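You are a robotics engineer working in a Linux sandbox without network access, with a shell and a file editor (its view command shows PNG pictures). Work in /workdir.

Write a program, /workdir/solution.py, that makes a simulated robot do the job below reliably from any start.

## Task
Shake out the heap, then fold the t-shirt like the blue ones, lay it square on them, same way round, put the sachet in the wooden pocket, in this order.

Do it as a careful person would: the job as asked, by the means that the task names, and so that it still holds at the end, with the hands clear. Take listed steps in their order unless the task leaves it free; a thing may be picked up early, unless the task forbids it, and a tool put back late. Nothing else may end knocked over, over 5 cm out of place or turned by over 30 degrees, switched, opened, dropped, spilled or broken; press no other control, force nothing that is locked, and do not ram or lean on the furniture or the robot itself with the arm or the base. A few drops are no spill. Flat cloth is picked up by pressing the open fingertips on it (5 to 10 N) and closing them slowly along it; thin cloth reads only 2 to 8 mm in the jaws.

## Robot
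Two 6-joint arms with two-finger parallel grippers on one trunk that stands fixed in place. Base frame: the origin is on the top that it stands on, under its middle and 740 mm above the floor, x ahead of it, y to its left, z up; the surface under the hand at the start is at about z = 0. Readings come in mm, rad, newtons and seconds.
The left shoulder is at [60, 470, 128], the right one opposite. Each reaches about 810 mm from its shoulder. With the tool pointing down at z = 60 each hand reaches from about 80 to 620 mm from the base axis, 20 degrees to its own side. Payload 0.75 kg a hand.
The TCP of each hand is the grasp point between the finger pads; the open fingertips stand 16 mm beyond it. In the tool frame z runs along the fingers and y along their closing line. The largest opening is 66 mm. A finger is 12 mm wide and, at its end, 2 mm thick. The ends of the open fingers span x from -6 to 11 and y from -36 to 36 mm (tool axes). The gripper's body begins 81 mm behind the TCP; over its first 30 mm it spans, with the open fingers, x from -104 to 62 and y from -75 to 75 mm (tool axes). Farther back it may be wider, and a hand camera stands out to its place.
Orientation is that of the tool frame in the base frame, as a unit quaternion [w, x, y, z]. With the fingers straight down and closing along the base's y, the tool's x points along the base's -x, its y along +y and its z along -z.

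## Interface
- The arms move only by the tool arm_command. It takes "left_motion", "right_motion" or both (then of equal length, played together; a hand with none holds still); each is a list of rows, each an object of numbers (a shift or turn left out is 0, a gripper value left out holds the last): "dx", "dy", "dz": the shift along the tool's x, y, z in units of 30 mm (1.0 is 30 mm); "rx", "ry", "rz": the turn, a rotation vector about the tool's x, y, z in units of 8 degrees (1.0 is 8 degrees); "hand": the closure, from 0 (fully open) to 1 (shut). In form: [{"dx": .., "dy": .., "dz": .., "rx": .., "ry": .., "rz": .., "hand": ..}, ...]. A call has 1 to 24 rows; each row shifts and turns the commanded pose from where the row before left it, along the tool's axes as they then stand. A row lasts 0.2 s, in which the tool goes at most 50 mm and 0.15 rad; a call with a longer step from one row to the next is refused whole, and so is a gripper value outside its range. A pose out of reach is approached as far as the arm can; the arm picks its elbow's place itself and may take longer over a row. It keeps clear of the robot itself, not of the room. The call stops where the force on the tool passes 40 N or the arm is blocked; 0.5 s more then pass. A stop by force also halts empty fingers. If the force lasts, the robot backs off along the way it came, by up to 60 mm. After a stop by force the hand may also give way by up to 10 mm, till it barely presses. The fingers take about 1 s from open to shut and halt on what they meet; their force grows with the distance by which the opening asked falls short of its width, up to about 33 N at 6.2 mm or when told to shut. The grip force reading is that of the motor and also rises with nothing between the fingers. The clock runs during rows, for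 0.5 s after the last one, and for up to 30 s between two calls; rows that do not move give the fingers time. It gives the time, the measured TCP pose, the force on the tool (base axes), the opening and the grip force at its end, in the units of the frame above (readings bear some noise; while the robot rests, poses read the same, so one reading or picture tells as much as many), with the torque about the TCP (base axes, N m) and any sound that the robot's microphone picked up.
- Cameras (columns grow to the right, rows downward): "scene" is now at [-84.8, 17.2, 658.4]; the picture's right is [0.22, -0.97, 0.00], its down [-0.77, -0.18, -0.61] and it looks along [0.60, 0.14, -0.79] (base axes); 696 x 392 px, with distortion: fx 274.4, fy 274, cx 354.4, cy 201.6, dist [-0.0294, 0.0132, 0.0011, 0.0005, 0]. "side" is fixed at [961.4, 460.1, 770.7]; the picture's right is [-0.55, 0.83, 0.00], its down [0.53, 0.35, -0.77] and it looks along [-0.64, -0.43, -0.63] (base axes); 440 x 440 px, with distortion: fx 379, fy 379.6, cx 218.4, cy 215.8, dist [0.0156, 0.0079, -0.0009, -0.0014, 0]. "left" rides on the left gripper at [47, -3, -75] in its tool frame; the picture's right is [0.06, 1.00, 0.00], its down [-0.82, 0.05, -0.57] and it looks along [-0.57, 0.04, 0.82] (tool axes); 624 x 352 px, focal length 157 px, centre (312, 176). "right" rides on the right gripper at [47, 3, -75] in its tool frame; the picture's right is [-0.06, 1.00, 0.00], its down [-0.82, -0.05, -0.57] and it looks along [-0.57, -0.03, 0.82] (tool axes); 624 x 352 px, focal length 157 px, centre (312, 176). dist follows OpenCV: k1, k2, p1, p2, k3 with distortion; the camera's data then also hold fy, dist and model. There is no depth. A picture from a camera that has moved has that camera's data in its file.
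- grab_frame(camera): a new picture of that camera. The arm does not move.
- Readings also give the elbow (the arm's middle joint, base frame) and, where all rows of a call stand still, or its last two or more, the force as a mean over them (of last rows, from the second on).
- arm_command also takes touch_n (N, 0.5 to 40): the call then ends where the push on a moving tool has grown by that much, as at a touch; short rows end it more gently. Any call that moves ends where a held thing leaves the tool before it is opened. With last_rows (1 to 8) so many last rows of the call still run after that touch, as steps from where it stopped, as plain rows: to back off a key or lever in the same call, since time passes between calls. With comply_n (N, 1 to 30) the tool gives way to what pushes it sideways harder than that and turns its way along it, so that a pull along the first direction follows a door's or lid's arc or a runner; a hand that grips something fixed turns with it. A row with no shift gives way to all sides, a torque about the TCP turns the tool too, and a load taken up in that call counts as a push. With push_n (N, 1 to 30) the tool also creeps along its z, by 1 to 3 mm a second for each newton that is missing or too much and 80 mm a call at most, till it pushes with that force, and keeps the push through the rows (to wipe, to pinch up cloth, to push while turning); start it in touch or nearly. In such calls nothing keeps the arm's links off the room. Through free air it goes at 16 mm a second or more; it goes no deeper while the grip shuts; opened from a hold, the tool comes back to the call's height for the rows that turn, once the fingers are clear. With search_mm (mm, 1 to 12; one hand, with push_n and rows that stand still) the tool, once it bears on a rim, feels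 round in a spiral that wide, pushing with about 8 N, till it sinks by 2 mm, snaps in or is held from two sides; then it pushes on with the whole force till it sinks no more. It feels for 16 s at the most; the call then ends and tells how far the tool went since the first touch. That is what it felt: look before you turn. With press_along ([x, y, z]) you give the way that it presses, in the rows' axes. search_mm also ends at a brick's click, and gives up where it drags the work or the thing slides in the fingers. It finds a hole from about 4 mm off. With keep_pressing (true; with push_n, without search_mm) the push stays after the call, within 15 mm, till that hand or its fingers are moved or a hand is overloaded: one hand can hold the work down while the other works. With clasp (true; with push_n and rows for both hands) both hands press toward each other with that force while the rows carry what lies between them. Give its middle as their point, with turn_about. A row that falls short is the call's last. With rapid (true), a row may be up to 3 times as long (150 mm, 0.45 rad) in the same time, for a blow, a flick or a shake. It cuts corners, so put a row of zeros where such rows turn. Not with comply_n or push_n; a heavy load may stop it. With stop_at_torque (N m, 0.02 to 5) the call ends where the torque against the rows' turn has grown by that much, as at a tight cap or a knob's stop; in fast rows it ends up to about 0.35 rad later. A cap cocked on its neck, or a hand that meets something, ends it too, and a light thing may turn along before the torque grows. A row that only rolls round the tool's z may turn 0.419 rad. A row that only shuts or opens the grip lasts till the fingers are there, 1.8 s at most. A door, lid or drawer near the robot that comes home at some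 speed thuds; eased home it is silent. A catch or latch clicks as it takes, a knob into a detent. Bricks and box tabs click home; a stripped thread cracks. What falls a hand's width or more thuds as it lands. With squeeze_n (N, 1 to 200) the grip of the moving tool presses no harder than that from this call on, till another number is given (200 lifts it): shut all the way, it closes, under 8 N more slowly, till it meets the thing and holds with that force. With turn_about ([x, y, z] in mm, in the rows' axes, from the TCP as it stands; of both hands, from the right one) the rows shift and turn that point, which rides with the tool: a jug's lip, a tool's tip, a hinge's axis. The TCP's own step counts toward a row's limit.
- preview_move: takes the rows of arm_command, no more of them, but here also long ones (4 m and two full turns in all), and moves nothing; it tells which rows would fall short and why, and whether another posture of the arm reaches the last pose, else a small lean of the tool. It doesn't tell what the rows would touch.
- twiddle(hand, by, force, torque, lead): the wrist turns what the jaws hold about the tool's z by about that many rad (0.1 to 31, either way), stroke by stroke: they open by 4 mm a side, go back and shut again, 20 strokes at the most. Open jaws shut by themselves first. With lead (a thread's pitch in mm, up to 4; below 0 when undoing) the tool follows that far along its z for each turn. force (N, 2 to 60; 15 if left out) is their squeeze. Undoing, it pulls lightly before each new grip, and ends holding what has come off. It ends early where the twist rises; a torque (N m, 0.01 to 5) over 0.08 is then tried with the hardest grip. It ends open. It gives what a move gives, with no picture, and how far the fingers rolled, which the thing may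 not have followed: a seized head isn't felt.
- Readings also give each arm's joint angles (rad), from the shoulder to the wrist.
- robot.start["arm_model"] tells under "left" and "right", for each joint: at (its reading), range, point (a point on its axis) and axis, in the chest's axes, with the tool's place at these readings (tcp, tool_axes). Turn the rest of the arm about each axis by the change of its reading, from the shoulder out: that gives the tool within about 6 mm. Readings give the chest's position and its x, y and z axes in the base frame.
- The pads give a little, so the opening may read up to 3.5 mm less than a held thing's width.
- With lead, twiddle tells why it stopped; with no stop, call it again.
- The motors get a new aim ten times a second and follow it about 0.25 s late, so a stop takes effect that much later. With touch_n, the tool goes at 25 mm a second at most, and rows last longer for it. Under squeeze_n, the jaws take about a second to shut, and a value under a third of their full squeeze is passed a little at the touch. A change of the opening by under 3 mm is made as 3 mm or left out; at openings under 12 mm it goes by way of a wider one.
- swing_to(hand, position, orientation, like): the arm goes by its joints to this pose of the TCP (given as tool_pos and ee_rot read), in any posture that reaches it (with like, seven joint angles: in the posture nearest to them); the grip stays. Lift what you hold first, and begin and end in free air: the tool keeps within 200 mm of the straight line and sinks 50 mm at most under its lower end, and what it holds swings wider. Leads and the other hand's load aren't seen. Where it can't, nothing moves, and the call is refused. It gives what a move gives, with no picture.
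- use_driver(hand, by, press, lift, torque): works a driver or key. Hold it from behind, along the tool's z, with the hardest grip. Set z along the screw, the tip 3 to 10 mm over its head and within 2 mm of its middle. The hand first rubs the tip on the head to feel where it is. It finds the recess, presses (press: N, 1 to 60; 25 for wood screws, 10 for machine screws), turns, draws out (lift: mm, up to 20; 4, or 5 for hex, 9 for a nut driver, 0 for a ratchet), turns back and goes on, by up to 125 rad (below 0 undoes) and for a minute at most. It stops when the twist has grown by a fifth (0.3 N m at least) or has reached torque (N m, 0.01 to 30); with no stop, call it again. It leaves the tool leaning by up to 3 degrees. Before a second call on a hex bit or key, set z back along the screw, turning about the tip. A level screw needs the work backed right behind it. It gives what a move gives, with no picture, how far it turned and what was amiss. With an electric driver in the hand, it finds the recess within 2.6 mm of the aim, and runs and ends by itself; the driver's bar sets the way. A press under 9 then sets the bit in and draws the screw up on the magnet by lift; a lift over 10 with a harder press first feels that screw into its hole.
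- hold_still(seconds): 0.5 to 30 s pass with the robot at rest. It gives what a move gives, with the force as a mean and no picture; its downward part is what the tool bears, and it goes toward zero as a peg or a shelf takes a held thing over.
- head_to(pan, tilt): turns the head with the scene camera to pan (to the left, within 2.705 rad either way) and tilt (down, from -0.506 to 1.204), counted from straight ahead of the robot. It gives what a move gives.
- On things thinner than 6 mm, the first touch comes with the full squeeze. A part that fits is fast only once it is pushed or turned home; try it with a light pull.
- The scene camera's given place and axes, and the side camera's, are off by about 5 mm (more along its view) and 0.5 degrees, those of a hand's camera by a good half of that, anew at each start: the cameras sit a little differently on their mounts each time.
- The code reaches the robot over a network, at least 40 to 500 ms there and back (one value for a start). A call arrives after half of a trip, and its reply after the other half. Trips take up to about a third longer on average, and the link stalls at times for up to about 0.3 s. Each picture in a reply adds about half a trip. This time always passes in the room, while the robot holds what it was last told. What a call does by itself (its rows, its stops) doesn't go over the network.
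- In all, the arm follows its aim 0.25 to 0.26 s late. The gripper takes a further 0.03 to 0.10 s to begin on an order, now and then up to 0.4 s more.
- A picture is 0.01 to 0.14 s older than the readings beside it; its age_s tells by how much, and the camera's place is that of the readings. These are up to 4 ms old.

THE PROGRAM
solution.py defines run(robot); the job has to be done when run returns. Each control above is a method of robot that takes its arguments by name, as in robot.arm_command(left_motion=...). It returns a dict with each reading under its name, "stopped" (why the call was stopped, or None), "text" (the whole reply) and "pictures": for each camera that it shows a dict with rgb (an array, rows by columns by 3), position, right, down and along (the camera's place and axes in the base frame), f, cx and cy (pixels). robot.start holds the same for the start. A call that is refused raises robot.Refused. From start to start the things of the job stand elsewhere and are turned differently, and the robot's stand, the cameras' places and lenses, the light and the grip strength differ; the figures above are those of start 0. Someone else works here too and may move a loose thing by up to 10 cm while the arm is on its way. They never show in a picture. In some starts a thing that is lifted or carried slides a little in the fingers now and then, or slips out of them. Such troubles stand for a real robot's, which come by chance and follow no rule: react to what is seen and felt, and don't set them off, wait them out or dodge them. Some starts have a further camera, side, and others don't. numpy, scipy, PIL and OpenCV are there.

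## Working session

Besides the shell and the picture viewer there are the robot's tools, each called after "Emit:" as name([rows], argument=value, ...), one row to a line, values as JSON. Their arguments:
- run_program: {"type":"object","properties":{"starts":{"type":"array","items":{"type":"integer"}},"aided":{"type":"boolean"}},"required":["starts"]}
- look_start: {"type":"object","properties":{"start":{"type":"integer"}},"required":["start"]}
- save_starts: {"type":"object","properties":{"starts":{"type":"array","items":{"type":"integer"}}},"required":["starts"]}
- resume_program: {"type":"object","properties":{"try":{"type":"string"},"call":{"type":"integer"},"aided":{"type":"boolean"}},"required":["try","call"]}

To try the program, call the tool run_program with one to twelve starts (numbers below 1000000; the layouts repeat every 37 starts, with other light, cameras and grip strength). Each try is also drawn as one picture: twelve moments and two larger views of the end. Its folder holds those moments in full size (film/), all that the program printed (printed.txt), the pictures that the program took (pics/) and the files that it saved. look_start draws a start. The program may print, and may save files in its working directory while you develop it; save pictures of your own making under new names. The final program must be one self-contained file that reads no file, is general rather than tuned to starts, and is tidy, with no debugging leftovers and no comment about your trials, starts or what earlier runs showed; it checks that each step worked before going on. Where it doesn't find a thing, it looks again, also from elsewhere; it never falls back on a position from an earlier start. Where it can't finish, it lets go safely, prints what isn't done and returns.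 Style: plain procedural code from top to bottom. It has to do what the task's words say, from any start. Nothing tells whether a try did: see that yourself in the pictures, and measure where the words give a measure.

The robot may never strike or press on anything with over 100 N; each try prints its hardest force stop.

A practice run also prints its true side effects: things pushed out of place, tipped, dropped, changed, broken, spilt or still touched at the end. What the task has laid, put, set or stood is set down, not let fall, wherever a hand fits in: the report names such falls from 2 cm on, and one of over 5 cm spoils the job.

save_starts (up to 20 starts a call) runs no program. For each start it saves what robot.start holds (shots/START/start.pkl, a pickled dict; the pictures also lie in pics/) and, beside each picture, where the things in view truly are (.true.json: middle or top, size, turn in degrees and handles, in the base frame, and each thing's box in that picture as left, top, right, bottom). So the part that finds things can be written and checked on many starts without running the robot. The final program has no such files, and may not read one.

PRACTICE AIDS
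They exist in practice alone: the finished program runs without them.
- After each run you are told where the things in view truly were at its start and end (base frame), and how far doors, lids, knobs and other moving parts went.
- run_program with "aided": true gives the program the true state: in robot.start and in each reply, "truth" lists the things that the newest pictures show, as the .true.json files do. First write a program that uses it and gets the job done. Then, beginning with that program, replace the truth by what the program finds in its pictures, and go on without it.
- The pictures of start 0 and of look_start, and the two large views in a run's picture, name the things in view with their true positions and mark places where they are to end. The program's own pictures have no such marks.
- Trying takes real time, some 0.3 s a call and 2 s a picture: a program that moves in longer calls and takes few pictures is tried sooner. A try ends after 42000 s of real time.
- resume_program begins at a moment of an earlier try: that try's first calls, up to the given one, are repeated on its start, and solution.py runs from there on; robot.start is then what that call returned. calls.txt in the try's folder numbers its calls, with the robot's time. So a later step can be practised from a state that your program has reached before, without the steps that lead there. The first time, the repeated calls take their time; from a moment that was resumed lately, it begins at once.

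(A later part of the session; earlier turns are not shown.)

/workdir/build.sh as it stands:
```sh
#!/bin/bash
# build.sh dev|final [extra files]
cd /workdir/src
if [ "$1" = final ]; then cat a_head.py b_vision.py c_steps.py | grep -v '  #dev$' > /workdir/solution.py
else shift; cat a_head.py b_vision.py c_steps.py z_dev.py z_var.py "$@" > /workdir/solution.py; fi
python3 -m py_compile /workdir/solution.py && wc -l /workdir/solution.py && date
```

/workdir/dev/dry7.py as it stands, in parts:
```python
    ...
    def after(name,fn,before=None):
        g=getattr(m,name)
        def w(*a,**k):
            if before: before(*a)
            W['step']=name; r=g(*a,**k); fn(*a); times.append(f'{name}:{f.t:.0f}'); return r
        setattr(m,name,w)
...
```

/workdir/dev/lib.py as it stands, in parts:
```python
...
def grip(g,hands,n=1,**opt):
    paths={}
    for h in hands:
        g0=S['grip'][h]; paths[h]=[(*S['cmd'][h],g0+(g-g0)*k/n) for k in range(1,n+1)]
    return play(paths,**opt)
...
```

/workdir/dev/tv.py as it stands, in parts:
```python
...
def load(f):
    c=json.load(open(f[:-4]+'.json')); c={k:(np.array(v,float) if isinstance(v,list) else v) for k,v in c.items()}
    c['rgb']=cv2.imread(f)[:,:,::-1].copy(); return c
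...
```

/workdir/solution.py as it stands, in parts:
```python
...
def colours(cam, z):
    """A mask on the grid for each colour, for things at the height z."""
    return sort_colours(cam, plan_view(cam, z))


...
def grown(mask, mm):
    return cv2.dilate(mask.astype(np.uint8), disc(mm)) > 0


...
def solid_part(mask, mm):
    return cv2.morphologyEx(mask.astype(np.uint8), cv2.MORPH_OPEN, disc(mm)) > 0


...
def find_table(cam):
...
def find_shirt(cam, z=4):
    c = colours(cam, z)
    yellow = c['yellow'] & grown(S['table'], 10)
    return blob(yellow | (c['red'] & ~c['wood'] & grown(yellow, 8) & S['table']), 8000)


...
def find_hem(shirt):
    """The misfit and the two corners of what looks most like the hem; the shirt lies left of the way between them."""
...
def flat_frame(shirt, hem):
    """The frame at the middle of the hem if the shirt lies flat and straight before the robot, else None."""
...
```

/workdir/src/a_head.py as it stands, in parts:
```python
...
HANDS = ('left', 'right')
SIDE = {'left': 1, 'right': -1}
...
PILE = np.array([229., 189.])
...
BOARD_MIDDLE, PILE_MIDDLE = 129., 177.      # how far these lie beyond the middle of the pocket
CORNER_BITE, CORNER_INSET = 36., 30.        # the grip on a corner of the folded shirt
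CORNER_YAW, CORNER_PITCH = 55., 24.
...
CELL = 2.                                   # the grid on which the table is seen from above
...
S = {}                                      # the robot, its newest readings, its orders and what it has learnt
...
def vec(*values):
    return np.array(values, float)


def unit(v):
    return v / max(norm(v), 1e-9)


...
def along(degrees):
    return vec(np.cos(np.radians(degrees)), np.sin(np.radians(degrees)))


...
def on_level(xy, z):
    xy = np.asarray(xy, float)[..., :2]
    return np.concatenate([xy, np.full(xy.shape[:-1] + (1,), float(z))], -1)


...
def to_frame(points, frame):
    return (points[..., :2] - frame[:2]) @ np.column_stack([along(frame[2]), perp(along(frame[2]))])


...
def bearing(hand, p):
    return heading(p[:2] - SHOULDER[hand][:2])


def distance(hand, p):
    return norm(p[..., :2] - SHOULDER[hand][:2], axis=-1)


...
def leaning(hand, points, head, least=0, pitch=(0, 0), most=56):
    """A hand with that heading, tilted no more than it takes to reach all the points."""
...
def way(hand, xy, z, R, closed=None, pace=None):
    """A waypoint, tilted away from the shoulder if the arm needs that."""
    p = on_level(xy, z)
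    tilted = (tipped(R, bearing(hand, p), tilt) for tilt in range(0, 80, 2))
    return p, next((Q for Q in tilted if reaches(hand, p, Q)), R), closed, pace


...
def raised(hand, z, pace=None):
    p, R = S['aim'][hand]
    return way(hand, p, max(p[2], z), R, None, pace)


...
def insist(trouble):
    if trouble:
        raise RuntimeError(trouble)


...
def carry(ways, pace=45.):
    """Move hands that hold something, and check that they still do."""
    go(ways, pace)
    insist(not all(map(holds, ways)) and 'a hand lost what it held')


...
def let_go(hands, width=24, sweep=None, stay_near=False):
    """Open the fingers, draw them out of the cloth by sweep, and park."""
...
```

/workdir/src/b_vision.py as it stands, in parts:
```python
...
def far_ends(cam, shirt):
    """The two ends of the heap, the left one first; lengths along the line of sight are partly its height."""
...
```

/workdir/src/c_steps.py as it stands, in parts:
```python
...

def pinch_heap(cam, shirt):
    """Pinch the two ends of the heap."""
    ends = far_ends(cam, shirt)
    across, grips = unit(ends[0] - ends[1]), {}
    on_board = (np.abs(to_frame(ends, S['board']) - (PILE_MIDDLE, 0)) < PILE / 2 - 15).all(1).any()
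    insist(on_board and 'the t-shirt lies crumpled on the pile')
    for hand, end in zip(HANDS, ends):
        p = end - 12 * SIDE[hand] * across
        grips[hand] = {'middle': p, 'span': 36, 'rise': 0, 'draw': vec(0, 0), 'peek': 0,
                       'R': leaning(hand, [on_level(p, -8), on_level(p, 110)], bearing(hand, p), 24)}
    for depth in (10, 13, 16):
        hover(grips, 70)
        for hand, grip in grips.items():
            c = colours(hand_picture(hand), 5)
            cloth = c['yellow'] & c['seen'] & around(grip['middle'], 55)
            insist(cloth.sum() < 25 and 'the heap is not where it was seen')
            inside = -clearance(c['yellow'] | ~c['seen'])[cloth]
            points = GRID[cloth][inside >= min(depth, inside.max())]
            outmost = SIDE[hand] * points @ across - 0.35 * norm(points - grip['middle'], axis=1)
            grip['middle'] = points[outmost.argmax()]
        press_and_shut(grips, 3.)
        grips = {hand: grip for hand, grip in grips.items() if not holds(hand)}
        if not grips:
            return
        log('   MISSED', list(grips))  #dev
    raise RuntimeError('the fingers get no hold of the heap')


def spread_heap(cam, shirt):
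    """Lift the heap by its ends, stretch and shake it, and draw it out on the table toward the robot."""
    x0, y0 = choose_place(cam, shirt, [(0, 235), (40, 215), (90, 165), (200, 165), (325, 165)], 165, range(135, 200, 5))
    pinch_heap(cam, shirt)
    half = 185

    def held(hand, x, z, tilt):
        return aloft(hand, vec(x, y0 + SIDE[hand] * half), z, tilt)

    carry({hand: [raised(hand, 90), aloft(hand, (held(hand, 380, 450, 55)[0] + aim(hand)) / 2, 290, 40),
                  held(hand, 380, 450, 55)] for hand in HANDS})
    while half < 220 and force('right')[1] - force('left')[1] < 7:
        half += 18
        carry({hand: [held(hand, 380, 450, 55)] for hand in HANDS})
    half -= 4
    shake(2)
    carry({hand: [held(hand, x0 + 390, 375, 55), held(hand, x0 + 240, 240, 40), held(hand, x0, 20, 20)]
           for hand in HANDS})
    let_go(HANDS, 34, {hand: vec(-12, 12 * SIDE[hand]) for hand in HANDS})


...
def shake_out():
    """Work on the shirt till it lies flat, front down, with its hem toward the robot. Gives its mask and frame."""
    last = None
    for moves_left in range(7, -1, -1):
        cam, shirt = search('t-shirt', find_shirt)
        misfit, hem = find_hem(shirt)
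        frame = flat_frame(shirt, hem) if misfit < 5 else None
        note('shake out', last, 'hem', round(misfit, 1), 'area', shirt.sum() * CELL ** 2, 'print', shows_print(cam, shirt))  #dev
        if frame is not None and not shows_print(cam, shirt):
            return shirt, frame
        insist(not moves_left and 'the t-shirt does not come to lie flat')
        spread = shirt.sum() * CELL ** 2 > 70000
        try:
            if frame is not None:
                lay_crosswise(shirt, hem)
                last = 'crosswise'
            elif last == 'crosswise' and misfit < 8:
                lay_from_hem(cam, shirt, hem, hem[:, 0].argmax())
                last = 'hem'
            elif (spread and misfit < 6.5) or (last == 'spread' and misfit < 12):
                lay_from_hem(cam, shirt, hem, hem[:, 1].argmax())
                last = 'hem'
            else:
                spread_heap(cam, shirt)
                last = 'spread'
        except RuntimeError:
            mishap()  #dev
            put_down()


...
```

```bash
cd /workdir; cat dev/dry7.py; ls runs; nproc
```

```text
"""dry run of solution.py (dev build) in a painted world; checks reach, rows, clearances"""
import sys,glob,os,traceback; sys.path.insert(0,'/workdir/dev')
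from fake import *
from tv import load
import cv2
from multiprocessing import Pool
FLAT=[(0,158),(248,158),(245,195),(330,230),(385,135),(425,55),(412,0)]
def one(n):
    out=[]; spec=importlib.util.spec_from_file_location('sol','/workdir/solution.py'); m=importlib.util.module_from_spec(spec); spec.loader.exec_module(m)
    f=Fake(n); f.st['text']=''; vec=m.vec; T={t['name']:t for t in f.start['truth']}
    for h in m.HANDS: f.st[h+'_grip_force']=30; f.st[h+'_force']=[0,0,11]
    keys=os.environ.get('K','reach,STOP,MISHAP,Trace,not found,MISSED,AGAIN').split(',')
    def lg(*a):
        s=' '.join(map(str,a))
        if any(k in s for k in keys): out.append(s)
    m.log=lg; m.peek=lambda *a:None
    real=f.start['pictures']['scene']; table=m.find_table(real); b=T['linen board']
    pk=T.get('wooden pocket'); a=(pk['yaw']-90) if pk else b['yaw']-90; a=(a+90)%180-90
    W=dict(board=vec(*(np.array(b['centre'][:2])-129*m.along(a)),a),shirt=np.array(T['yellow t-shirt']['corners'])[:,:2],z=4,sachet=vec(*T['sachet']['centre'][:2],T['sachet']['yaw']),front=False)
    table=cv2.fillConvexPoly(np.zeros(table.shape,np.uint8),cv2.convexHull(m.cells(np.vstack([m.GRID[table],[[-50,400],[-50,-380]]])).astype(np.int32)),1)>0
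    m.S['table']=table; hs=m.find_shirt(real)
    if hs is not None and hs.sum()*4>24000: W['shirt']=m.outline(hs,8.)
    def sym(half,x): return m.place(np.array(half+[(u,-v) for u,v in half[::-1]],float),x)
    def render(cam,hide=False):
        H,Wd=cam['rgb'].shape[:2]; v,u=np.indices((H,Wd)); d=((u-cam['cx'])/cam['f'])[...,None]*cam['right']+((v-cam['cy'])/cam['f'])[...,None]*cam['down']+cam['along']
        img=np.full((H,Wd,3),(40,30,25),np.uint8)
        def paint(mask,z,col):
            t=(z-cam['position'][2])/np.minimum(d[...,2],-1e-3); c=m.cells(cam['position']+d*t[...,None]).astype(np.float32)
            img[(cv2.remap(mask.astype(np.uint8),c,None,cv2.INTER_NEAREST)>0)&(t>0)]=col
        poly=lambda P:cv2.fillPoly(np.zeros(table.shape,np.uint8),[(m.cells(P)*16).round().astype(np.int32)],1,shift=4)
        paint(table,0,(170,170,168)); paint(poly(sym([(-41,115),(299,115)],W['board'])),4,(215,165,115))
        pile=vec(*m.place((177,-2),W['board']),W['board'][2])
        for z in(10,26,42): paint(poly(sym([(-112,48),(-88,90),(100,89),(110,78)],pile)),z,(120,160,215))
        if not hide:
            P=sym([(-112,48),(-88,95),(110,95)],pile) if W['z']>50 else W['shirt']; paint(poly(P),W['z'],(225,205,80))
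            if W['front']: paint(m.around(m.place((280,0),W['x']),17),4,(230,110,80))
        paint(poly(sym([(-32,21),(32,21)],W['sachet'])),11,(130,100,170)); cam['rgb']=img; return cam
    def grab(camera):
        f.t+=0.2
        if camera=='scene':
            pan,tilt=m.S['view']; al=vec(np.cos(pan)*np.cos(tilt),np.sin(pan)*np.cos(tilt),-np.sin(tilt)); ri=vec(np.sin(pan),-np.cos(pan),0)
            if W.get('sliding'): W['board']=m.S['board']
            cam=dict(rgb=real['rgb'],position=np.array(real['position']),along=al,right=ri,down=np.cross(al,ri),f=274.,cx=354.,cy=201.); return {'pictures':{camera:render(cam)}}
        p,R=m.measured(camera); s=m.SIDE[camera]
        cam=dict(rgb=np.zeros((352,624,3)),position=p+R@vec(47,-3*s,-91),right=R@vec(.06*s,1,0),down=R@vec(-.82,.05*s,-.57),along=R@vec(-.57,.04*s,.82),f=157.,cx=312.,cy=176.)
        return {'pictures':{camera:render(cam,m.holds(camera) and m.S['squeeze']!=9)}}
    f.grab_frame=grab; times=[]
    def after(name,fn,before=None):
        g=getattr(m,name)
        def w(*a,**k):
            if before: before(*a)
            W['step']=name; r=g(*a,**k); fn(*a); times.append(f'{name}:{f.t:.0f}'); return r
        setattr(m,name,w)
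    cp=m.choose_place
    def choose(*a): W['at']=cp(*a); return W['at']
    m.choose_place=choose
    after('spread_heap',lambda *a:W.update(shirt=sym([(0,158),(248,158),(310,215),(315,0)],vec(W['at'][0]+320,W['at'][1],180))))
    flip=[bool(os.environ.get('FLIP'))]
    def laid(*a): W['x']=vec(*W['at'],0); W.update(shirt=sym(FLAT,W['x']),front=flip[0]); flip[0]=False
    after('lay_from_hem',laid)
    after('lay_crosswise',lambda *a:W.update(front=False,shirt=sym([(0,158),(248,158),(260,0)],vec(350,58,-90))))
    after('fold_edges',lambda *a:W.update(shirt=sym([(0,94),(100,94)]+FLAT[1:] if a[4]==16 else [(0,94),(400,94),(425,55),(412,0)],W['x'])))
    after('fold_hem',lambda *a:W.update(shirt=sym([(203,94),(400,94),(425,55),(412,0)],W['x'])))
    after('slide_board',lambda *a:W.update(sliding=False),lambda *a:W.update(sliding=True))
    after('lift_corners',lambda *a:None); after('lay_on_pile',lambda *a:W.update(z=64))
    after('take_sachet',lambda *a:None); after('hand_across',lambda *a:W.update(sachet=vec(265,15,0))); after('put_in_pocket',lambda *a:W.update(sachet=W['board']+(0,0,90)))
    pts=np.array([[x,y,z] for x in(26,46,66) for y in(-22,0,22) for z in(-97,-68)]+[[s*20,t*75,-81] for s in(-1,1) for t in(-1,1)]+[[x,s*25,-81] for s in(-1,1) for x in(-104,-70)]+[[0,0,16],[0,0,-30]],float)
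    cmd=f.arm_command; worst={}
    def ac(left_motion=None,right_motion=None,**o):
        for i in range(len(left_motion or right_motion)):
            r=cmd(left_motion and left_motion[i:i+1],right_motion and right_motion[i:i+1],**o); f.t-=0.7; B={}
            def rec(k,d):
                if d<worst.get(k,(1e9,))[0]: worst[k]=(round(float(d)),W.get('step'),round(f.t))
            for h in m.HANDS:
                q=r[h+'_ee_rot']; R=Rot.from_quat([*q[1:],q[0]]).as_matrix(); B[h]=P=np.array(r[h+'_tool_pos'])+pts@R.T
                Q=np.c_[np.abs(m.to_frame(P,W['board'])-(177,0))-m.PILE/2,P[:,2]-max(50,W['z']+14)]
                if not(W.get('step')=='lay_on_pile'): rec('pile',(np.linalg.norm(np.maximum(Q,0),axis=1)+np.minimum(Q.max(1),0)).min() if not W.get('sliding') else 99)
                rec('table',P[:-2,2].min()); j=m.joints(h,P[-2],R)
                if j is None or j[1]>1.21 or j[2]<0.66 or j[2]>2.95 or abs(j[3])>2.9 or j[4]>2.18 or abs(j[5])>3.05: rec('joint '+h+str(None if j is None else np.round(j,1)) if 0 else 'joint '+h,-1); worst.setdefault('q',None if j is None else np.round(j,2).tolist())
                wr=P[-2]-216*R[:,2]; L=np.linspace(m.SHOULDER[h],wr,30); rec('pole',min(np.linalg.norm(L[:,:2],axis=1).min(),np.linalg.norm(P[:,:2],axis=1).min()))
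                if m.S['squeeze']==9 and r[h+'_gripper_width']<=5: f.st[h+'_gripper_width']=r[h+'_gripper_width']=42
            rec('hands',np.linalg.norm(B['left'][:,None]-B['right'],axis=-1).min())
        f.t+=0.7; return r
    f.arm_command=ac; m.CAP=999; m.print=lambda *a:out.append('PRINT '+str(a))
    m.run(f)
    return f"== {n} t={f.t:.0f} {' '.join(times) if os.environ.get('T') else times[-1:]} {worst}\n"+''.join('    '+l[:1500 if 'Trace' in l else 200]+'\n' for l in out[:int(os.environ.get('N',6))])
if __name__=='__main__':
    ns=list(map(int,sys.argv[1:])) or range(37)
    with Pool(min(len(ns),os.cpu_count())) as p:
        for s in p.imap(one,ns): print(s,end='')
002_start1
004_start4
005_start17
006_start15
006_start17
006_start32
006_start4
007_start15
007_start17
007_start20
007_start21
007_start26
007_start27
007_start30
007_start32
007_start4
007_start5
007_start6
007_start9
008_start9
009_start6
010_start15
010_start17
010_start20
010_start21
010_start26
010_start27
010_start30
010_start32
010_start4
010_start5
010_start6
010_start9
011_start26
011_start32
011_start35
011_start5
012_start17
012_start20
012_start21
012_start27
012_start30
012_start4
012_start5
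012_start6
013_start17
013_start20
013_start21
013_start27
013_start32
013_start4
013_start5
013_start6
014_start17
014_start20
014_start21
014_start27
014_start32
014_start4
014_start5
014_start6
015_start20
016_start20
017_start20
2
```

```bash
cd /workdir && ls shots/28 shots/28/pics && python3 dev/dry7.py 28 30
```

```text
shots/28:
pics
start.pkl

shots/28/pics:
000_left.json
000_left.png
000_left.true.json
000_right.json
000_right.png
000_right.true.json
000_scene.json
000_scene.png
000_scene.true.json
000_side.json
000_side.png
000_side.true.json
== 28 t=192 ['put_in_pocket:192'] {'pile': (24, 'lift_corners', 126), 'table': (-13, 'spread_heap', 11), 'pole': (64, 'fold_hem', 90), 'hands': (48, 'fold_hem', 90), 'joint right': (-1, 'spread_heap', 7), 'q': [0.79, 1.11, 0.64, -0.0, 0.34, 0.01]}
       no reach right [[609.  82.  -8.]
 [609.  82. 110.]]
       unreachable? right [606.  82.  21.] [ 0.79165597  1.18567     0.53038099 -0.00658145  0.44816848  0.00785509]
       unreachable? right [605.  81.  -5.] [ 0.79165797  1.21528876  0.55952246 -0.0075163   0.38940972  0.00887831]
== 30 t=294 ['slide_board:289'] {'pile': (41, 'lay_from_hem', 30), 'table': (-10, 'fold_hem', 238), 'pole': (68, 'fold_hem', 89), 'hands': (64, 'fold_hem', 245), 'joint right': (-1, 'fold_hem', 89), 'q': [1.43, -0.02, 2.51, 3.0, 0.32, 3.1]}
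       no reach right [[ 94. -29.  -8.]
 [ 94. -21.  50.]]
       unreachable? right [ 99. -29.  42.] [1.47739339 0.14512032 2.42833324 3.12047535 0.40642432 3.00749905]
       unreachable? right [101. -33.  22.] [1.46830865 0.20941526 2.44917951 3.10798299 0.49165786 3.01263009]
       unreachable? right [101. -34.  -1.] [1.4682634  0.2934658  2.455919   3.11267918 0.58240445 3.00712245]
       not found pile (0, 1.0)
       not found pile (0.4, 0.9)
```

View /workdir/shots/28/pics/000_scene.png

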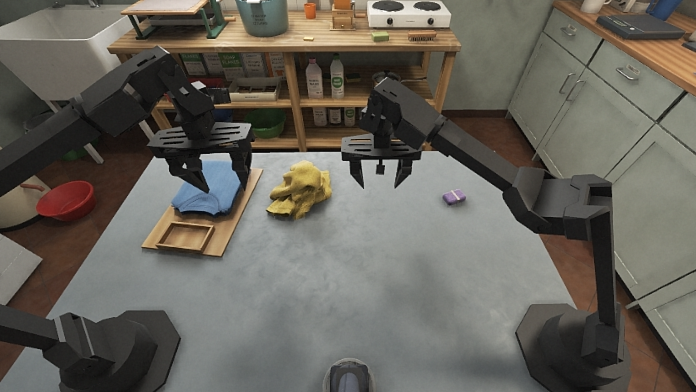

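```bash
cd /workdir && python3 - <<'EOF'
p='src/c_steps.py'; s=open(p).read()
old=s[s.index('def pinch_heap(cam, shirt):'):s.index('    for depth in (10, 13, 16):')]
new='''def pinch_heap(ends, takers):
    """Pinch ends of the heap; takers tells which hand takes which end."""
    on_pile = (np.abs(to_frame(ends, S['board']) - (PILE_MIDDLE, 0)) < PILE / 2 - 15).all(1).any()
    insist(on_pile and 'the t-shirt lies crumpled on the pile')
    grips = {}
    for hand, k in takers.items():
        out = unit(ends[k] - ends[1 - k])
        p = ends[k] - 12 * out
        grips[hand] = {'middle': p, 'out': out, 'span': 36, 'rise': 0, 'draw': vec(0, 0), 'peek': 0,
                       'R': leaning(hand, [on_level(p, -8), on_level(p, 110)], bearing(hand, p), 24)}
'''
s=s.replace(old,new)
s=s.replace("outmost = SIDE[hand] * points @ across - 0.35","outmost = points @ grip['out'] - 0.35")
s=s.replace('''def spread_heap(cam, shirt):
''','''def draw_nearer(ends, k):
    """One hand draws the end of the heap that the other one cannot reach toward that hand."""
    hand, toward = HANDS[1 - k], -along(bearing(HANDS[k], ends[k]))
    pinch_heap(ends, {hand: k})
    p, R = S['aim'][hand]
    carry({hand: [raised(hand, 45), way(hand, p[:2] + 90 * toward, 45, R), way(hand, p[:2] + 120 * toward, 14, R)]}, 30)
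    let_go([hand], 34)


def spread_heap(cam, shirt, ends):
''')
s=s.replace("    pinch_heap(cam, shirt)\n","    pinch_heap(ends, {'left': 0, 'right': 1})\n")
s=s.replace('''        spread = shirt.sum() * CELL ** 2 > 70000
''','''        spread, ends = shirt.sum() * CELL ** 2 > 70000, far_ends(cam, shirt)
        stretch = [distance(hand, end) for hand, end in zip(HANDS, ends)]
''')
s=s.replace('''            else:
                spread_heap(cam, shirt)
''','''            elif max(stretch) > 735:
                draw_nearer(ends, np.argmax(stretch))
            else:
                spread_heap(cam, shirt, ends)
''')
open(p,'w').write(s)
p='dev/dry7.py'; s=open(p).read()
s=s.replace("    flip=[bool","    after('draw_nearer',lambda *a:W.update(shirt=W['shirt']+(-80,-80)))\n    flip=[bool")
open(p,'w').write(s)
EOF
./build.sh dev && python3 dev/dry7.py 28 17; ls runs/014_start20/pics | head -80
```

```text
1460 /workdir/solution.py
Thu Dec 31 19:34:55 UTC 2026
== 28 t=204 ['put_in_pocket:204'] {'pile': (24, 'lift_corners', 138), 'table': (32, 'draw_nearer', 8), 'pole': (64, 'fold_hem', 102), 'hands': (48, 'fold_hem', 102)}
== 17 t=187 ['put_in_pocket:186'] {'pile': (24, 'lift_corners', 122), 'table': (36, 'fold_hem', 94), 'pole': (64, 'fold_hem', 89), 'hands': (46, 'fold_hem', 89)}
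000_left.json
000_left.png
000_right.json
000_right.png
000_scene.json
000_scene.png
000_side.json
000_side.png
003_scene.json
003_scene.png
005_left.json
005_left.png
006_right.json
006_right.png
018_scene.json
018_scene.png
020_left.json
020_left.png
021_right.json
021_right.png
032_scene.json
032_scene.png
034_left.json
034_left.png
035_right.json
035_right.png
047_scene.json
047_scene.png
049_left.json
049_left.png
050_right.json
050_right.png
062_scene.json
062_scene.png
063_side.json
063_side.png
065_left.json
065_left.png
070_scene.json
070_scene.png
073_scene.json
073_scene.png
075_left.json
075_left.png
076_right.json
076_right.png
082_left.json
082_left.png
083_right.json
083_right.png
085_side.json
085_side.png
091_left.json
091_left.png
092_right.json
092_right.png
093_side.json
093_side.png
096_side.json
096_side.png
098_side.json
098_side.png
100_scene.json
100_scene.png
101_side.json
101_side.png
106_scene.json
106_scene.png
107_side.json
107_side.png
110_scene.json
110_scene.png
111_side.json
111_side.png
113_left.json
113_left.png
```

```bash
cd /workdir && sed -n 1,25p dev/tv.py; cat > dev/chkp.py <<'EOF'
import sys,glob; sys.path.insert(0,'/workdir/dev'); sys.path.insert(0,'/workdir')
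from tv import load
import solution as m, numpy as np
m.log=lambda *a:None
for r in sorted(glob.glob('runs/01[34]_*')):
    fs=sorted(glob.glob(r+'/pics/*_scene.png'))[1:4]
    cams=[load(f) for f in fs]; m.S['table']=m.find_table(cams[0]); s=r
    for cam in cams:
        sh=m.find_shirt(cam); mis,hem=m.find_hem(sh); fr=m.flat_frame(sh,hem) if mis<5 else None
        red=(m.solid_part(m.colours(cam,6)['red'],2)&~m.grown(~sh,8)).sum()*4
        s+=f' | area {sh.sum()*4} mis {mis:.1f} flat {fr is not None} red {red}'
    print(s)
EOF
python3 dev/chkp.py
```

```text
"""tv.py [-s size] [-c cams] [-k last] runs... : one row per run; scene pictures as top views"""
import sys, glob, json, os, argparse, numpy as np, cv2
sys.path.insert(0,'/workdir/dev')
from lib import *
def load(f):
    c=json.load(open(f[:-4]+'.json')); c={k:(np.array(v,float) if isinstance(v,list) else v) for k,v in c.items()}
    c['rgb']=cv2.imread(f)[:,:,::-1].copy(); return c
if __name__=='__main__':
    ap=argparse.ArgumentParser(); ap.add_argument('-s',type=int,default=330); ap.add_argument('-c',default='scene,side'); ap.add_argument('-k',default=':'); ap.add_argument('-o',default='view/m.png'); ap.add_argument('-w',type=int,default=99)
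    ap.add_argument('-b',default='20,680,-420,420'); ap.add_argument('--raw',action='store_true'); ap.add_argument('runs',nargs='+'); a=ap.parse_args()
    b=list(map(float,a.b.split(','))); rows=[]
    for r in a.runs:
        fs=[f for f in sorted(glob.glob(f'{r}/pics/*.png')) if '/000_' not in f and f[:-4].split('_')[-1] in a.c.split(',')]
        fs=eval(f'fs[{a.k}]') if ':' in a.k else [fs[int(i)] for i in a.k.split(',') if -len(fs)<=int(i)<len(fs)]
        row=[]
        for f in fs:
            c=load(f); im=top(c,5,(b[0],b[1]),(b[2],b[3]),(b[1]-b[0])/a.s) if 'scene' in f and not a.raw and c['along'][2]<-0.7 else c['rgb']
            im=cv2.resize(im,(int(im.shape[1]*a.s/im.shape[0]),a.s),interpolation=cv2.INTER_AREA)[:,:,::-1].copy()
            cv2.putText(im,r.rstrip('/').split('start')[-1]+':'+os.path.basename(f)[:3],(4,16),0,0.55,(0,0,255),2); row.append(im)
        for i in range(0,len(row),a.w): rows.append(np.hstack(row[i:i+a.w]))
    if len(rows)>4 and max(r.shape[1] for r in rows)<1000:
        W=max(r.shape[1] for r in rows); k=2000//W; rows=[np.pad(r,((0,0),(0,W-r.shape[1]),(0,0))) for r in rows]; rows=[np.hstack(rows[i:i+k]) for i in range(0,len(rows),k)]
    W=max(r.shape[1] for r in rows)
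    cv2.imwrite(a.o,np.vstack([np.pad(r,((0,0),(0,W-r.shape[1]),(0,0))) for r in rows]))
runs/013_start17 | area 29520 mis 12.8 flat False red 0 | area 30292 mis 13.4 flat False red 0 | area 102556 mis 1.9 flat False red 0
runs/013_start20 | area 30176 mis 11.7 flat False red 0 | area 105116 mis 1.6 flat False red 364 | area 132896 mis 2.2 flat True red 0
runs/013_start21 | area 28632 mis 12.3 flat False red 0 | area 105740 mis 1.8 flat False red 516 | area 138500 mis 2.9 flat True red 0
runs/013_start27 | area 31816 mis 9.3 flat False red 0 | area 102904 mis 2.1 flat False red 0 | area 102820 mis 3.4 flat False red 0
runs/013_start32 | area 31008 mis 9.0 flat False red 0 | area 103284 mis 2.0 flat False red 0 | area 137684 mis 2.2 flat True red 0
runs/013_start4 | area 30356 mis 11.0 flat False red 0 | area 110500 mis 1.7 flat False red 1168 | area 141136 mis 0.9 flat True red 0
runs/013_start5 | area 31544 mis 11.7 flat False red 0 | area 108244 mis 1.4 flat False red 552 | area 137172 mis 1.5 flat True red 0
runs/013_start6 | area 30824 mis 18.1 flat False red 0 | area 112112 mis 1.2 flat False red 988 | area 140604 mis 1.4 flat True red 0
runs/014_start17 | area 29536 mis 13.0 flat False red 0 | area 104052 mis 1.8 flat False red 188 | area 107940 mis 1.9 flat False red 140
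runs/014_start20 | area 30204 mis 11.5 flat False red 0 | area 106936 mis 1.9 flat False red 376 | area 139860 mis 2.1 flat True red 0
runs/014_start21 | area 28616 mis 12.3 flat False red 0 | area 104172 mis 1.8 flat False red 0 | area 145664 mis 2.2 flat True red 0
runs/014_start27 | area 31880 mis 9.2 flat False red 0 | area 105004 mis 2.0 flat False red 0 | area 147176 mis 1.9 flat True red 0
runs/014_start32 | area 30996 mis 9.1 flat False red 0 | area 103848 mis 1.8 flat False red 0 | area 140040 mis 1.7 flat True red 0
runs/014_start4 | area 30332 mis 11.2 flat False red 0 | area 104236 mis 1.7 flat False red 0 | area 138200 mis 2.0 flat True red 0
runs/014_start5 | area 31544 mis 11.7 flat False red 0 | area 107712 mis 1.9 flat False red 0 | area 144900 mis 1.1 flat True red 0
runs/014_start6 | area 30812 mis 18.6 flat False red 0 | area 111824 mis 1.6 flat False red 0 | area 144112 mis 2.3 flat True red 0
```

```bash
cd /workdir && cat > src/z_var.py <<'EOF'
CAP=265
A=dict(CORNER_PITCH=17.); B=dict(CORNER_YAW=70.,CORNER_INSET=38.)
VAR={25:A,17:A,34:A,28:B,20:B,36:B}
EOF
./build.sh dev && python3 dev/dry7.py 25 28 34 36
```

```text
1461 /workdir/solution.py
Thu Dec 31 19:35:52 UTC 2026
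== 25 t=189 ['put_in_pocket:189'] {'pile': (22, 'lift_corners', 124), 'table': (6, 'spread_heap', 9), 'pole': (89, 'fold_hem', 94), 'hands': (34, 'lift_corners', 124)}
== 28 t=205 ['put_in_pocket:204'] {'pile': (19, 'lift_corners', 137), 'table': (32, 'draw_nearer', 8), 'pole': (64, 'fold_hem', 102), 'hands': (48, 'lay_on_pile', 150)}
== 34 t=187 ['put_in_pocket:186'] {'pile': (0, 'spread_heap', 8), 'table': (36, 'fold_hem', 95), 'pole': (41, 'fold_hem', 91), 'hands': (46, 'fold_hem', 90)}
== 36 t=188 ['put_in_pocket:187'] {'pile': (20, 'lift_corners', 122), 'table': (36, 'fold_hem', 94), 'pole': (63, 'fold_hem', 89), 'hands': (47, 'fold_hem', 89)}
```

Emit:
run_program(starts=[46,25,28,54,64,26,34,57,13,36,3,18], aided=true)

```text
start 46: the program ran to its end; ended at 251 s after 158 calls; force stops 1, the hardest at 40 N; side effects: none; picture: runs/018_start46/film.png
truly, at the start (base frame, mm): yellow t-shirt middle [424.0, 155.0, 32.0], its own corners (two of the hem, then the upper outer ends) [[500.0, 178.0, 1.0], [432.0, 153.0, 1.0], [353.0, 240.0, 1.0], [495.0, 93.0, 1.0]], the middle of its top edge [337.0, 158.0, 5.0], 21% lying open; sachet middle [429.0, -315.0, 11.0], turned 131.0 degrees; wooden pocket top [253.0, 461.0, 8.0], turned 90.0 degrees; folded blue t-shirt middle [430.0, 458.0, 39.0], turned 90.0 degrees; linen board middle [382.0, 461.0, 13.0], turned 90.0 degrees; folded blue t-shirt middle [428.0, 463.0, 18.0], turned 89.0 degrees
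truly, at the end (base frame, mm): yellow t-shirt middle [458.0, 452.0, 65.0], its own corners (two of the hem, then the upper outer ends) [[363.0, 434.0, 64.0], [387.0, 459.0, 65.0], [464.0, 422.0, 66.0], [443.0, 502.0, 59.0]], the middle of its top edge [359.0, 458.0, 61.0], 26% lying open; sachet middle [260.0, 453.0, 19.0], turned 86.0 degrees; wooden pocket top [258.0, 464.0, 8.0], turned 85.0 degrees; linen board middle [386.0, 452.0, 13.0], turned 85.0 degrees; folded blue t-shirt middle [432.0, 447.0, 39.0], turned 89.0 degrees; folded blue t-shirt middle [430.0, 453.0, 18.0], turned 88.0 degrees

start 25: the program ran to its end; ended at 262 s after 152 calls; force stops 5, the hardest at 46 N; side effects: linen board was pushed out of place; picture: runs/018_start25/film.png
truly, at the start (base frame, mm): yellow t-shirt middle [460.0, 151.0, 32.0], its own corners (two of the hem, then the upper outer ends) [[538.0, 164.0, 1.0], [467.0, 148.0, 1.0], [400.0, 243.0, 1.0], [523.0, 80.0, 1.0]], the middle of its top edge [374.0, 164.0, 5.0], 20% lying open; sachet middle [410.0, -287.0, 11.0], turned -138.0 degrees; wooden pocket top [262.0, 443.0, 8.0], turned 91.0 degrees; folded blue t-shirt middle [440.0, 445.0, 39.0], turned 92.0 degrees; linen board middle [391.0, 446.0, 13.0], turned 91.0 degrees; folded blue t-shirt middle [436.0, 448.0, 18.0], turned 91.0 degrees
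truly, at the end (base frame, mm): yellow t-shirt middle [229.0, -60.0, 21.0], its own corners (two of the hem, then the upper outer ends) [[189.0, -89.0, 26.0], [188.0, -30.0, 21.0], [242.0, -21.0, 25.0], [256.0, -183.0, 5.0]], the middle of its top edge [171.0, -79.0, 53.0], 24% lying open; sachet middle [410.0, -287.0, 11.0], turned -138.0 degrees; wooden pocket top [231.0, 326.0, 8.0], turned 126.0 degrees; folded blue t-shirt middle [369.0, 436.0, 39.0], turned 128.0 degrees; linen board middle [335.0, 403.0, 13.0], turned 126.0 degrees; folded blue t-shirt middle [367.0, 441.0, 18.0], turned 127.0 degrees
Not done: fold the t-shirt and lay it on the pile; put the sachet in the pocket. Reason: the board does not go to its place.

start 28: the program ran to its end; ended at 268 s after 158 calls; force stops 0; side effects: linen board is still touched; picture: runs/018_start28/film.png
truly, at the start (base frame, mm): yellow t-shirt middle [531.0, 142.0, 32.0], its own corners (two of the hem, then the upper outer ends) [[607.0, 167.0, 1.0], [539.0, 141.0, 1.0], [458.0, 225.0, 1.0], [604.0, 82.0, 1.0]], the middle of its top edge [445.0, 143.0, 5.0], 21% lying open; sachet middle [498.0, -326.0, 11.0], turned 111.0 degrees; wooden pocket top [359.0, 443.0, 8.0], turned 82.0 degrees; linen board middle [487.0, 424.0, 13.0], turned 82.0 degrees; folded blue t-shirt middle [534.0, 415.0, 39.0], turned 83.0 degrees; folded blue t-shirt middle [534.0, 426.0, 18.0], turned 81.0 degrees
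truly, at the end (base frame, mm): yellow t-shirt middle [547.0, 384.0, 63.0], its own corners (two of the hem, then the upper outer ends) [[463.0, 387.0, 56.0], [472.0, 462.0, 73.0], [571.0, 404.0, 55.0], [545.0, 398.0, 71.0]], the middle of its top edge [461.0, 417.0, 67.0], 28% lying open; sachet middle [498.0, -326.0, 11.0], turned 111.0 degrees; wooden pocket top [358.0, 444.0, 8.0], turned 82.0 degrees; linen board middle [486.0, 427.0, 13.0], turned 82.0 degrees; folded blue t-shirt middle [518.0, 402.0, 39.0], turned 78.0 degrees; folded blue t-shirt middle [518.0, 412.0, 18.0], turned 76.0 degrees
Not done: the t-shirt is on the pile, but its edges are not square with it.

start 54: the program ran to its end; ended at 266 s after 170 calls; force stops 0; side effects: none; picture: runs/018_start54/film.png
truly, at the start (base frame, mm): yellow t-shirt middle [327.0, 45.0, 32.0], its own corners (two of the hem, then the upper outer ends) [[402.0, 19.0, 1.0], [332.0, 39.0, 1.0], [319.0, 155.0, 1.0], [348.0, -48.0, 1.0]], the middle of its top edge [258.0, 97.0, 5.0], 21% lying open; sachet middle [435.0, -394.0, 11.0], turned 35.0 degrees; wooden pocket top [259.0, 370.0, 8.0], turned 80.0 degrees; folded blue t-shirt middle [433.0, 337.0, 39.0], turned 81.0 degrees; folded blue t-shirt middle [433.0, 348.0, 18.0], turned 79.0 degrees; linen board middle [386.0, 348.0, 13.0], turned 80.0 degrees
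truly, at the end (base frame, mm): yellow t-shirt middle [457.0, 317.0, 67.0], its own corners (two of the hem, then the upper outer ends) [[367.0, 327.0, 66.0], [387.0, 368.0, 71.0], [436.0, 275.0, 62.0], [439.0, 361.0, 61.0]], the middle of its top edge [415.0, 368.0, 95.0], 25% lying open; sachet middle [270.0, 6.0, 11.0], turned -4.0 degrees; wooden pocket top [260.0, 371.0, 8.0], turned 78.0 degrees; folded blue t-shirt middle [433.0, 332.0, 39.0], turned 79.0 degrees; linen board middle [387.0, 345.0, 13.0], turned 78.0 degrees; folded blue t-shirt middle [434.0, 342.0, 18.0], turned 77.0 degrees

start 64: the program ran to its end; ended at 239 s after 154 calls; force stops 0; side effects: none; picture: runs/018_start64/film.png
truly, at the start (base frame, mm): yellow t-shirt middle [493.0, 126.0, 32.0], its own corners (two of the hem, then the upper outer ends) [[572.0, 134.0, 1.0], [500.0, 122.0, 1.0], [440.0, 222.0, 1.0], [552.0, 51.0, 1.0]], the middle of its top edge [409.0, 144.0, 5.0], 20% lying open; sachet middle [568.0, -315.0, 11.0], turned 67.0 degrees; wooden pocket top [378.0, 421.0, 8.0], turned 104.0 degrees; linen board middle [503.0, 453.0, 13.0], turned 104.0 degrees; folded blue t-shirt middle [550.0, 462.0, 39.0], turned 105.0 degrees; folded blue t-shirt middle [546.0, 461.0, 18.0], turned 104.0 degrees
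truly, at the end (base frame, mm): yellow t-shirt middle [597.0, 451.0, 72.0], its own corners (two of the hem, then the upper outer ends) [[514.0, 410.0, 51.0], [595.0, 446.0, 51.0], [591.0, 466.0, 82.0], [591.0, 437.0, 60.0]], the middle of its top edge [496.0, 460.0, 55.0], 24% lying open; sachet middle [389.0, 409.0, 19.0], turned -71.0 degrees; wooden pocket top [382.0, 416.0, 8.0], turned 103.0 degrees; linen board middle [507.0, 446.0, 13.0], turned 103.0 degrees; folded blue t-shirt middle [555.0, 455.0, 39.0], turned 104.0 degrees; folded blue t-shirt middle [551.0, 454.0, 18.0], turned 103.0 degrees
Not done: the t-shirt is on the pile, but its edges are not square with it.

start 26: the program ran to its end; ended at 211 s after 144 calls; force stops 0; side effects: none; picture: runs/018_start26/film.png
truly, at the start (base frame, mm): yellow t-shirt middle [380.0, -37.0, 32.0], its own corners (two of the hem, then the upper outer ends) [[459.0, -40.0, 1.0], [387.0, -41.0, 1.0], [340.0, 66.0, 1.0], [428.0, -119.0, 1.0]], the middle of its top edge [299.0, -7.0, 5.0], 21% lying open; sachet middle [478.0, -470.0, 11.0], turned 25.0 degrees; wooden pocket top [343.0, 308.0, 8.0], turned 78.0 degrees; folded blue t-shirt middle [515.0, 268.0, 39.0], turned 78.0 degrees; linen board middle [469.0, 281.0, 13.0], turned 78.0 degrees; folded blue t-shirt middle [516.0, 277.0, 18.0], turned 77.0 degrees
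truly, at the end (base frame, mm): yellow t-shirt middle [533.0, 260.0, 62.0], its own corners (two of the hem, then the upper outer ends) [[450.0, 255.0, 57.0], [440.0, 301.0, 64.0], [555.0, 250.0, 62.0], [528.0, 256.0, 74.0]], the middle of its top edge [452.0, 247.0, 80.0], 28% lying open; sachet middle [341.0, 308.0, 19.0], turned -101.0 degrees; wooden pocket top [340.0, 313.0, 8.0], turned 78.0 degrees; linen board middle [466.0, 286.0, 13.0], turned 78.0 degrees; folded blue t-shirt middle [493.0, 257.0, 39.0], turned 78.0 degrees; folded blue t-shirt middle [494.0, 266.0, 18.0], turned 77.0 degrees

start 34: the program ran to its end; ended at 217 s after 145 calls; force stops 1, the hardest at 46 N; side effects: none; picture: runs/018_start34/film.png
truly, at the start (base frame, mm): yellow t-shirt middle [404.0, 36.0, 32.0], its own corners (two of the hem, then the upper outer ends) [[480.0, 58.0, 1.0], [411.0, 34.0, 1.0], [334.0, 122.0, 1.0], [475.0, -27.0, 1.0]], the middle of its top edge [317.0, 40.0, 5.0], 21% lying open; sachet middle [409.0, -435.0, 11.0], turned 46.0 degrees; wooden pocket top [230.0, 332.0, 8.0], turned 76.0 degrees; folded blue t-shirt middle [402.0, 288.0, 39.0], turned 77.0 degrees; folded blue t-shirt middle [402.0, 297.0, 18.0], turned 76.0 degrees; linen board middle [356.0, 302.0, 13.0], turned 76.0 degrees
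truly, at the end (base frame, mm): yellow t-shirt middle [411.0, 257.0, 64.0], its own corners (two of the hem, then the upper outer ends) [[318.0, 253.0, 56.0], [361.0, 325.0, 61.0], [409.0, 242.0, 65.0], [402.0, 294.0, 58.0]], the middle of its top edge [331.0, 285.0, 61.0], 28% lying open; sachet middle [236.0, 318.0, 19.0], turned -102.0 degrees; wooden pocket top [234.0, 326.0, 8.0], turned 74.0 degrees; linen board middle [358.0, 290.0, 13.0], turned 74.0 degrees; folded blue t-shirt middle [382.0, 259.0, 39.0], turned 74.0 degrees; folded blue t-shirt middle [401.0, 278.0, 18.0], turned 73.0 degrees
Not done: the t-shirt is on the pile, but its edges are not square with it.

start 57: the program ran to its end; ended at 217 s after 148 calls; force stops 0; side effects: none; picture: runs/018_start57/film.png
truly, at the start (base frame, mm): yellow t-shirt middle [466.0, 116.0, 32.0], its own corners (two of the hem, then the upper outer ends) [[540.0, 143.0, 1.0], [473.0, 115.0, 1.0], [391.0, 197.0, 1.0], [540.0, 58.0, 1.0]], the middle of its top edge [379.0, 115.0, 5.0], 20% lying open; sachet middle [488.0, -344.0, 11.0], turned 108.0 degrees; wooden pocket top [342.0, 379.0, 8.0], turned 109.0 degrees; linen board middle [464.0, 420.0, 13.0], turned 109.0 degrees; folded blue t-shirt middle [511.0, 433.0, 39.0], turned 109.0 degrees; folded blue t-shirt middle [507.0, 435.0, 18.0], turned 108.0 degrees
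truly, at the end (base frame, mm): yellow t-shirt middle [525.0, 434.0, 66.0], its own corners (two of the hem, then the upper outer ends) [[451.0, 348.0, 54.0], [464.0, 434.0, 75.0], [541.0, 465.0, 60.0], [555.0, 415.0, 62.0]], the middle of its top edge [446.0, 410.0, 102.0], 26% lying open; sachet middle [341.0, 369.0, 19.0], turned 107.0 degrees; wooden pocket top [337.0, 382.0, 8.0], turned 107.0 degrees; linen board middle [461.0, 418.0, 13.0], turned 107.0 degrees; folded blue t-shirt middle [508.0, 430.0, 39.0], turned 107.0 degrees; folded blue t-shirt middle [504.0, 431.0, 18.0], turned 106.0 degrees
Not done: the t-shirt is on the pile, but its edges are not square with it.

start 13: the program ran to its end; ended at 248 s after 152 calls; force stops 1, the hardest at 44 N; side effects: none; picture: runs/018_start13/film.png
truly, at the start (base frame, mm): yellow t-shirt middle [457.0, 139.0, 32.0], its own corners (two of the hem, then the upper outer ends) [[536.0, 140.0, 1.0], [463.0, 135.0, 1.0], [412.0, 240.0, 1.0], [508.0, 60.0, 1.0]], the middle of its top edge [374.0, 165.0, 5.0], 21% lying open; sachet middle [540.0, -302.0, 11.0], turned 8.0 degrees; wooden pocket top [350.0, 432.0, 8.0], turned 92.0 degrees; linen board middle [479.0, 438.0, 13.0], turned 92.0 degrees; folded blue t-shirt middle [527.0, 437.0, 39.0], turned 93.0 degrees; folded blue t-shirt middle [523.0, 440.0, 18.0], turned 92.0 degrees
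truly, at the end (base frame, mm): yellow t-shirt middle [606.0, 434.0, 56.0], its own corners (two of the hem, then the upper outer ends) [[481.0, 384.0, 70.0], [659.0, 385.0, 46.0], [574.0, 431.0, 75.0], [679.0, 383.0, 1.0]], the middle of its top edge [576.0, 517.0, 78.0], 27% lying open; sachet middle [356.0, 419.0, 19.0], turned -86.0 degrees; wooden pocket top [354.0, 430.0, 8.0], turned 93.0 degrees; linen board middle [483.0, 437.0, 13.0], turned 93.0 degrees; folded blue t-shirt middle [532.0, 437.0, 39.0], turned 94.0 degrees; folded blue t-shirt middle [527.0, 439.0, 18.0], turned 92.0 degrees
Not done: the t-shirt is on the pile, but its edges are not square with it.

start 36: the program ran to its end; ended at 242 s after 145 calls; force stops 0; side effects: none; picture: runs/018_start36/film.png
truly, at the start (base frame, mm): yellow t-shirt middle [266.0, -3.0, 32.0], its own corners (two of the hem, then the upper outer ends) [[338.0, 31.0, 1.0], [273.0, -4.0, 1.0], [183.0, 70.0, 1.0], [345.0, -54.0, 1.0]], the middle of its top edge [179.0, -13.0, 5.0], 20% lying open; sachet middle [405.0, -459.0, 11.0], turned -54.0 degrees; wooden pocket top [251.0, 360.0, 8.0], turned 79.0 degrees; folded blue t-shirt middle [425.0, 324.0, 39.0], turned 80.0 degrees; folded blue t-shirt middle [424.0, 335.0, 18.0], turned 79.0 degrees; linen board middle [378.0, 336.0, 13.0], turned 79.0 degrees
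truly, at the end (base frame, mm): yellow t-shirt middle [437.0, 308.0, 66.0], its own corners (two of the hem, then the upper outer ends) [[345.0, 299.0, 56.0], [380.0, 361.0, 76.0], [450.0, 294.0, 66.0], [452.0, 304.0, 57.0]], the middle of its top edge [384.0, 306.0, 102.0], 26% lying open; sachet middle [252.0, 350.0, 19.0], turned -98.0 degrees; wooden pocket top [251.0, 359.0, 8.0], turned 78.0 degrees; linen board middle [377.0, 332.0, 13.0], turned 78.0 degrees; folded blue t-shirt middle [424.0, 320.0, 39.0], turned 79.0 degrees; folded blue t-shirt middle [424.0, 330.0, 18.0], turned 78.0 degrees

start 3: the program ran to its end; ended at 236 s after 154 calls; force stops 0; side effects: none; picture: runs/018_start3/film.png
truly, at the start (base frame, mm): yellow t-shirt middle [445.0, -11.0, 32.0], its own corners (two of the hem, then the upper outer ends) [[524.0, -4.0, 1.0], [452.0, -15.0, 1.0], [393.0, 86.0, 1.0], [503.0, -86.0, 1.0]], the middle of its top edge [361.0, 9.0, 5.0], 20% lying open; sachet middle [458.0, -435.0, 11.0], turned 1.0 degrees; wooden pocket top [272.0, 281.0, 8.0], turned 101.0 degrees; folded blue t-shirt middle [446.0, 313.0, 39.0], turned 102.0 degrees; linen board middle [398.0, 306.0, 13.0], turned 101.0 degrees; folded blue t-shirt middle [442.0, 312.0, 18.0], turned 101.0 degrees
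truly, at the end (base frame, mm): yellow t-shirt middle [476.0, 288.0, 67.0], its own corners (two of the hem, then the upper outer ends) [[413.0, 272.0, 62.0], [423.0, 337.0, 65.0], [456.0, 273.0, 83.0], [459.0, 276.0, 65.0]], the middle of its top edge [392.0, 284.0, 89.0], 24% lying open; sachet middle [270.0, 274.0, 19.0], turned -79.0 degrees; wooden pocket top [266.0, 280.0, 8.0], turned 100.0 degrees; linen board middle [393.0, 303.0, 13.0], turned 100.0 degrees; folded blue t-shirt middle [441.0, 309.0, 39.0], turned 101.0 degrees; folded blue t-shirt middle [437.0, 307.0, 18.0], turned 99.0 degrees
Not done: the t-shirt is on the pile, but its edges are not square with it.

start 18: the program ran to its end; ended at 266 s after 140 calls; force stops 0; side effects: none; picture: runs/018_start18/film.png
truly, at the start (base frame, mm): yellow t-shirt middle [448.0, 146.0, 32.0], its own corners (two of the hem, then the upper outer ends) [[527.0, 152.0, 1.0], [455.0, 142.0, 1.0], [397.0, 243.0, 1.0], [504.0, 70.0, 1.0]], the middle of its top edge [364.0, 167.0, 5.0], 21% lying open; sachet middle [521.0, -369.0, 11.0], turned -62.0 degrees; wooden pocket top [377.0, 396.0, 8.0], turned 85.0 degrees; linen board middle [506.0, 386.0, 13.0], turned 85.0 degrees; folded blue t-shirt middle [554.0, 380.0, 39.0], turned 86.0 degrees; folded blue t-shirt middle [552.0, 388.0, 18.0], turned 85.0 degrees
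truly, at the end (base frame, mm): yellow t-shirt middle [577.0, 363.0, 66.0], its own corners (two of the hem, then the upper outer ends) [[481.0, 357.0, 60.0], [504.0, 422.0, 64.0], [565.0, 332.0, 68.0], [572.0, 387.0, 55.0]], the middle of its top edge [509.0, 399.0, 85.0], 26% lying open; sachet middle [521.0, -369.0, 11.0], turned -62.0 degrees; wooden pocket top [375.0, 401.0, 8.0], turned 83.0 degrees; linen board middle [504.0, 386.0, 13.0], turned 83.0 degrees; folded blue t-shirt middle [542.0, 366.0, 39.0], turned 83.0 degrees; folded blue t-shirt middle [541.0, 377.0, 18.0], turned 82.0 degrees
```

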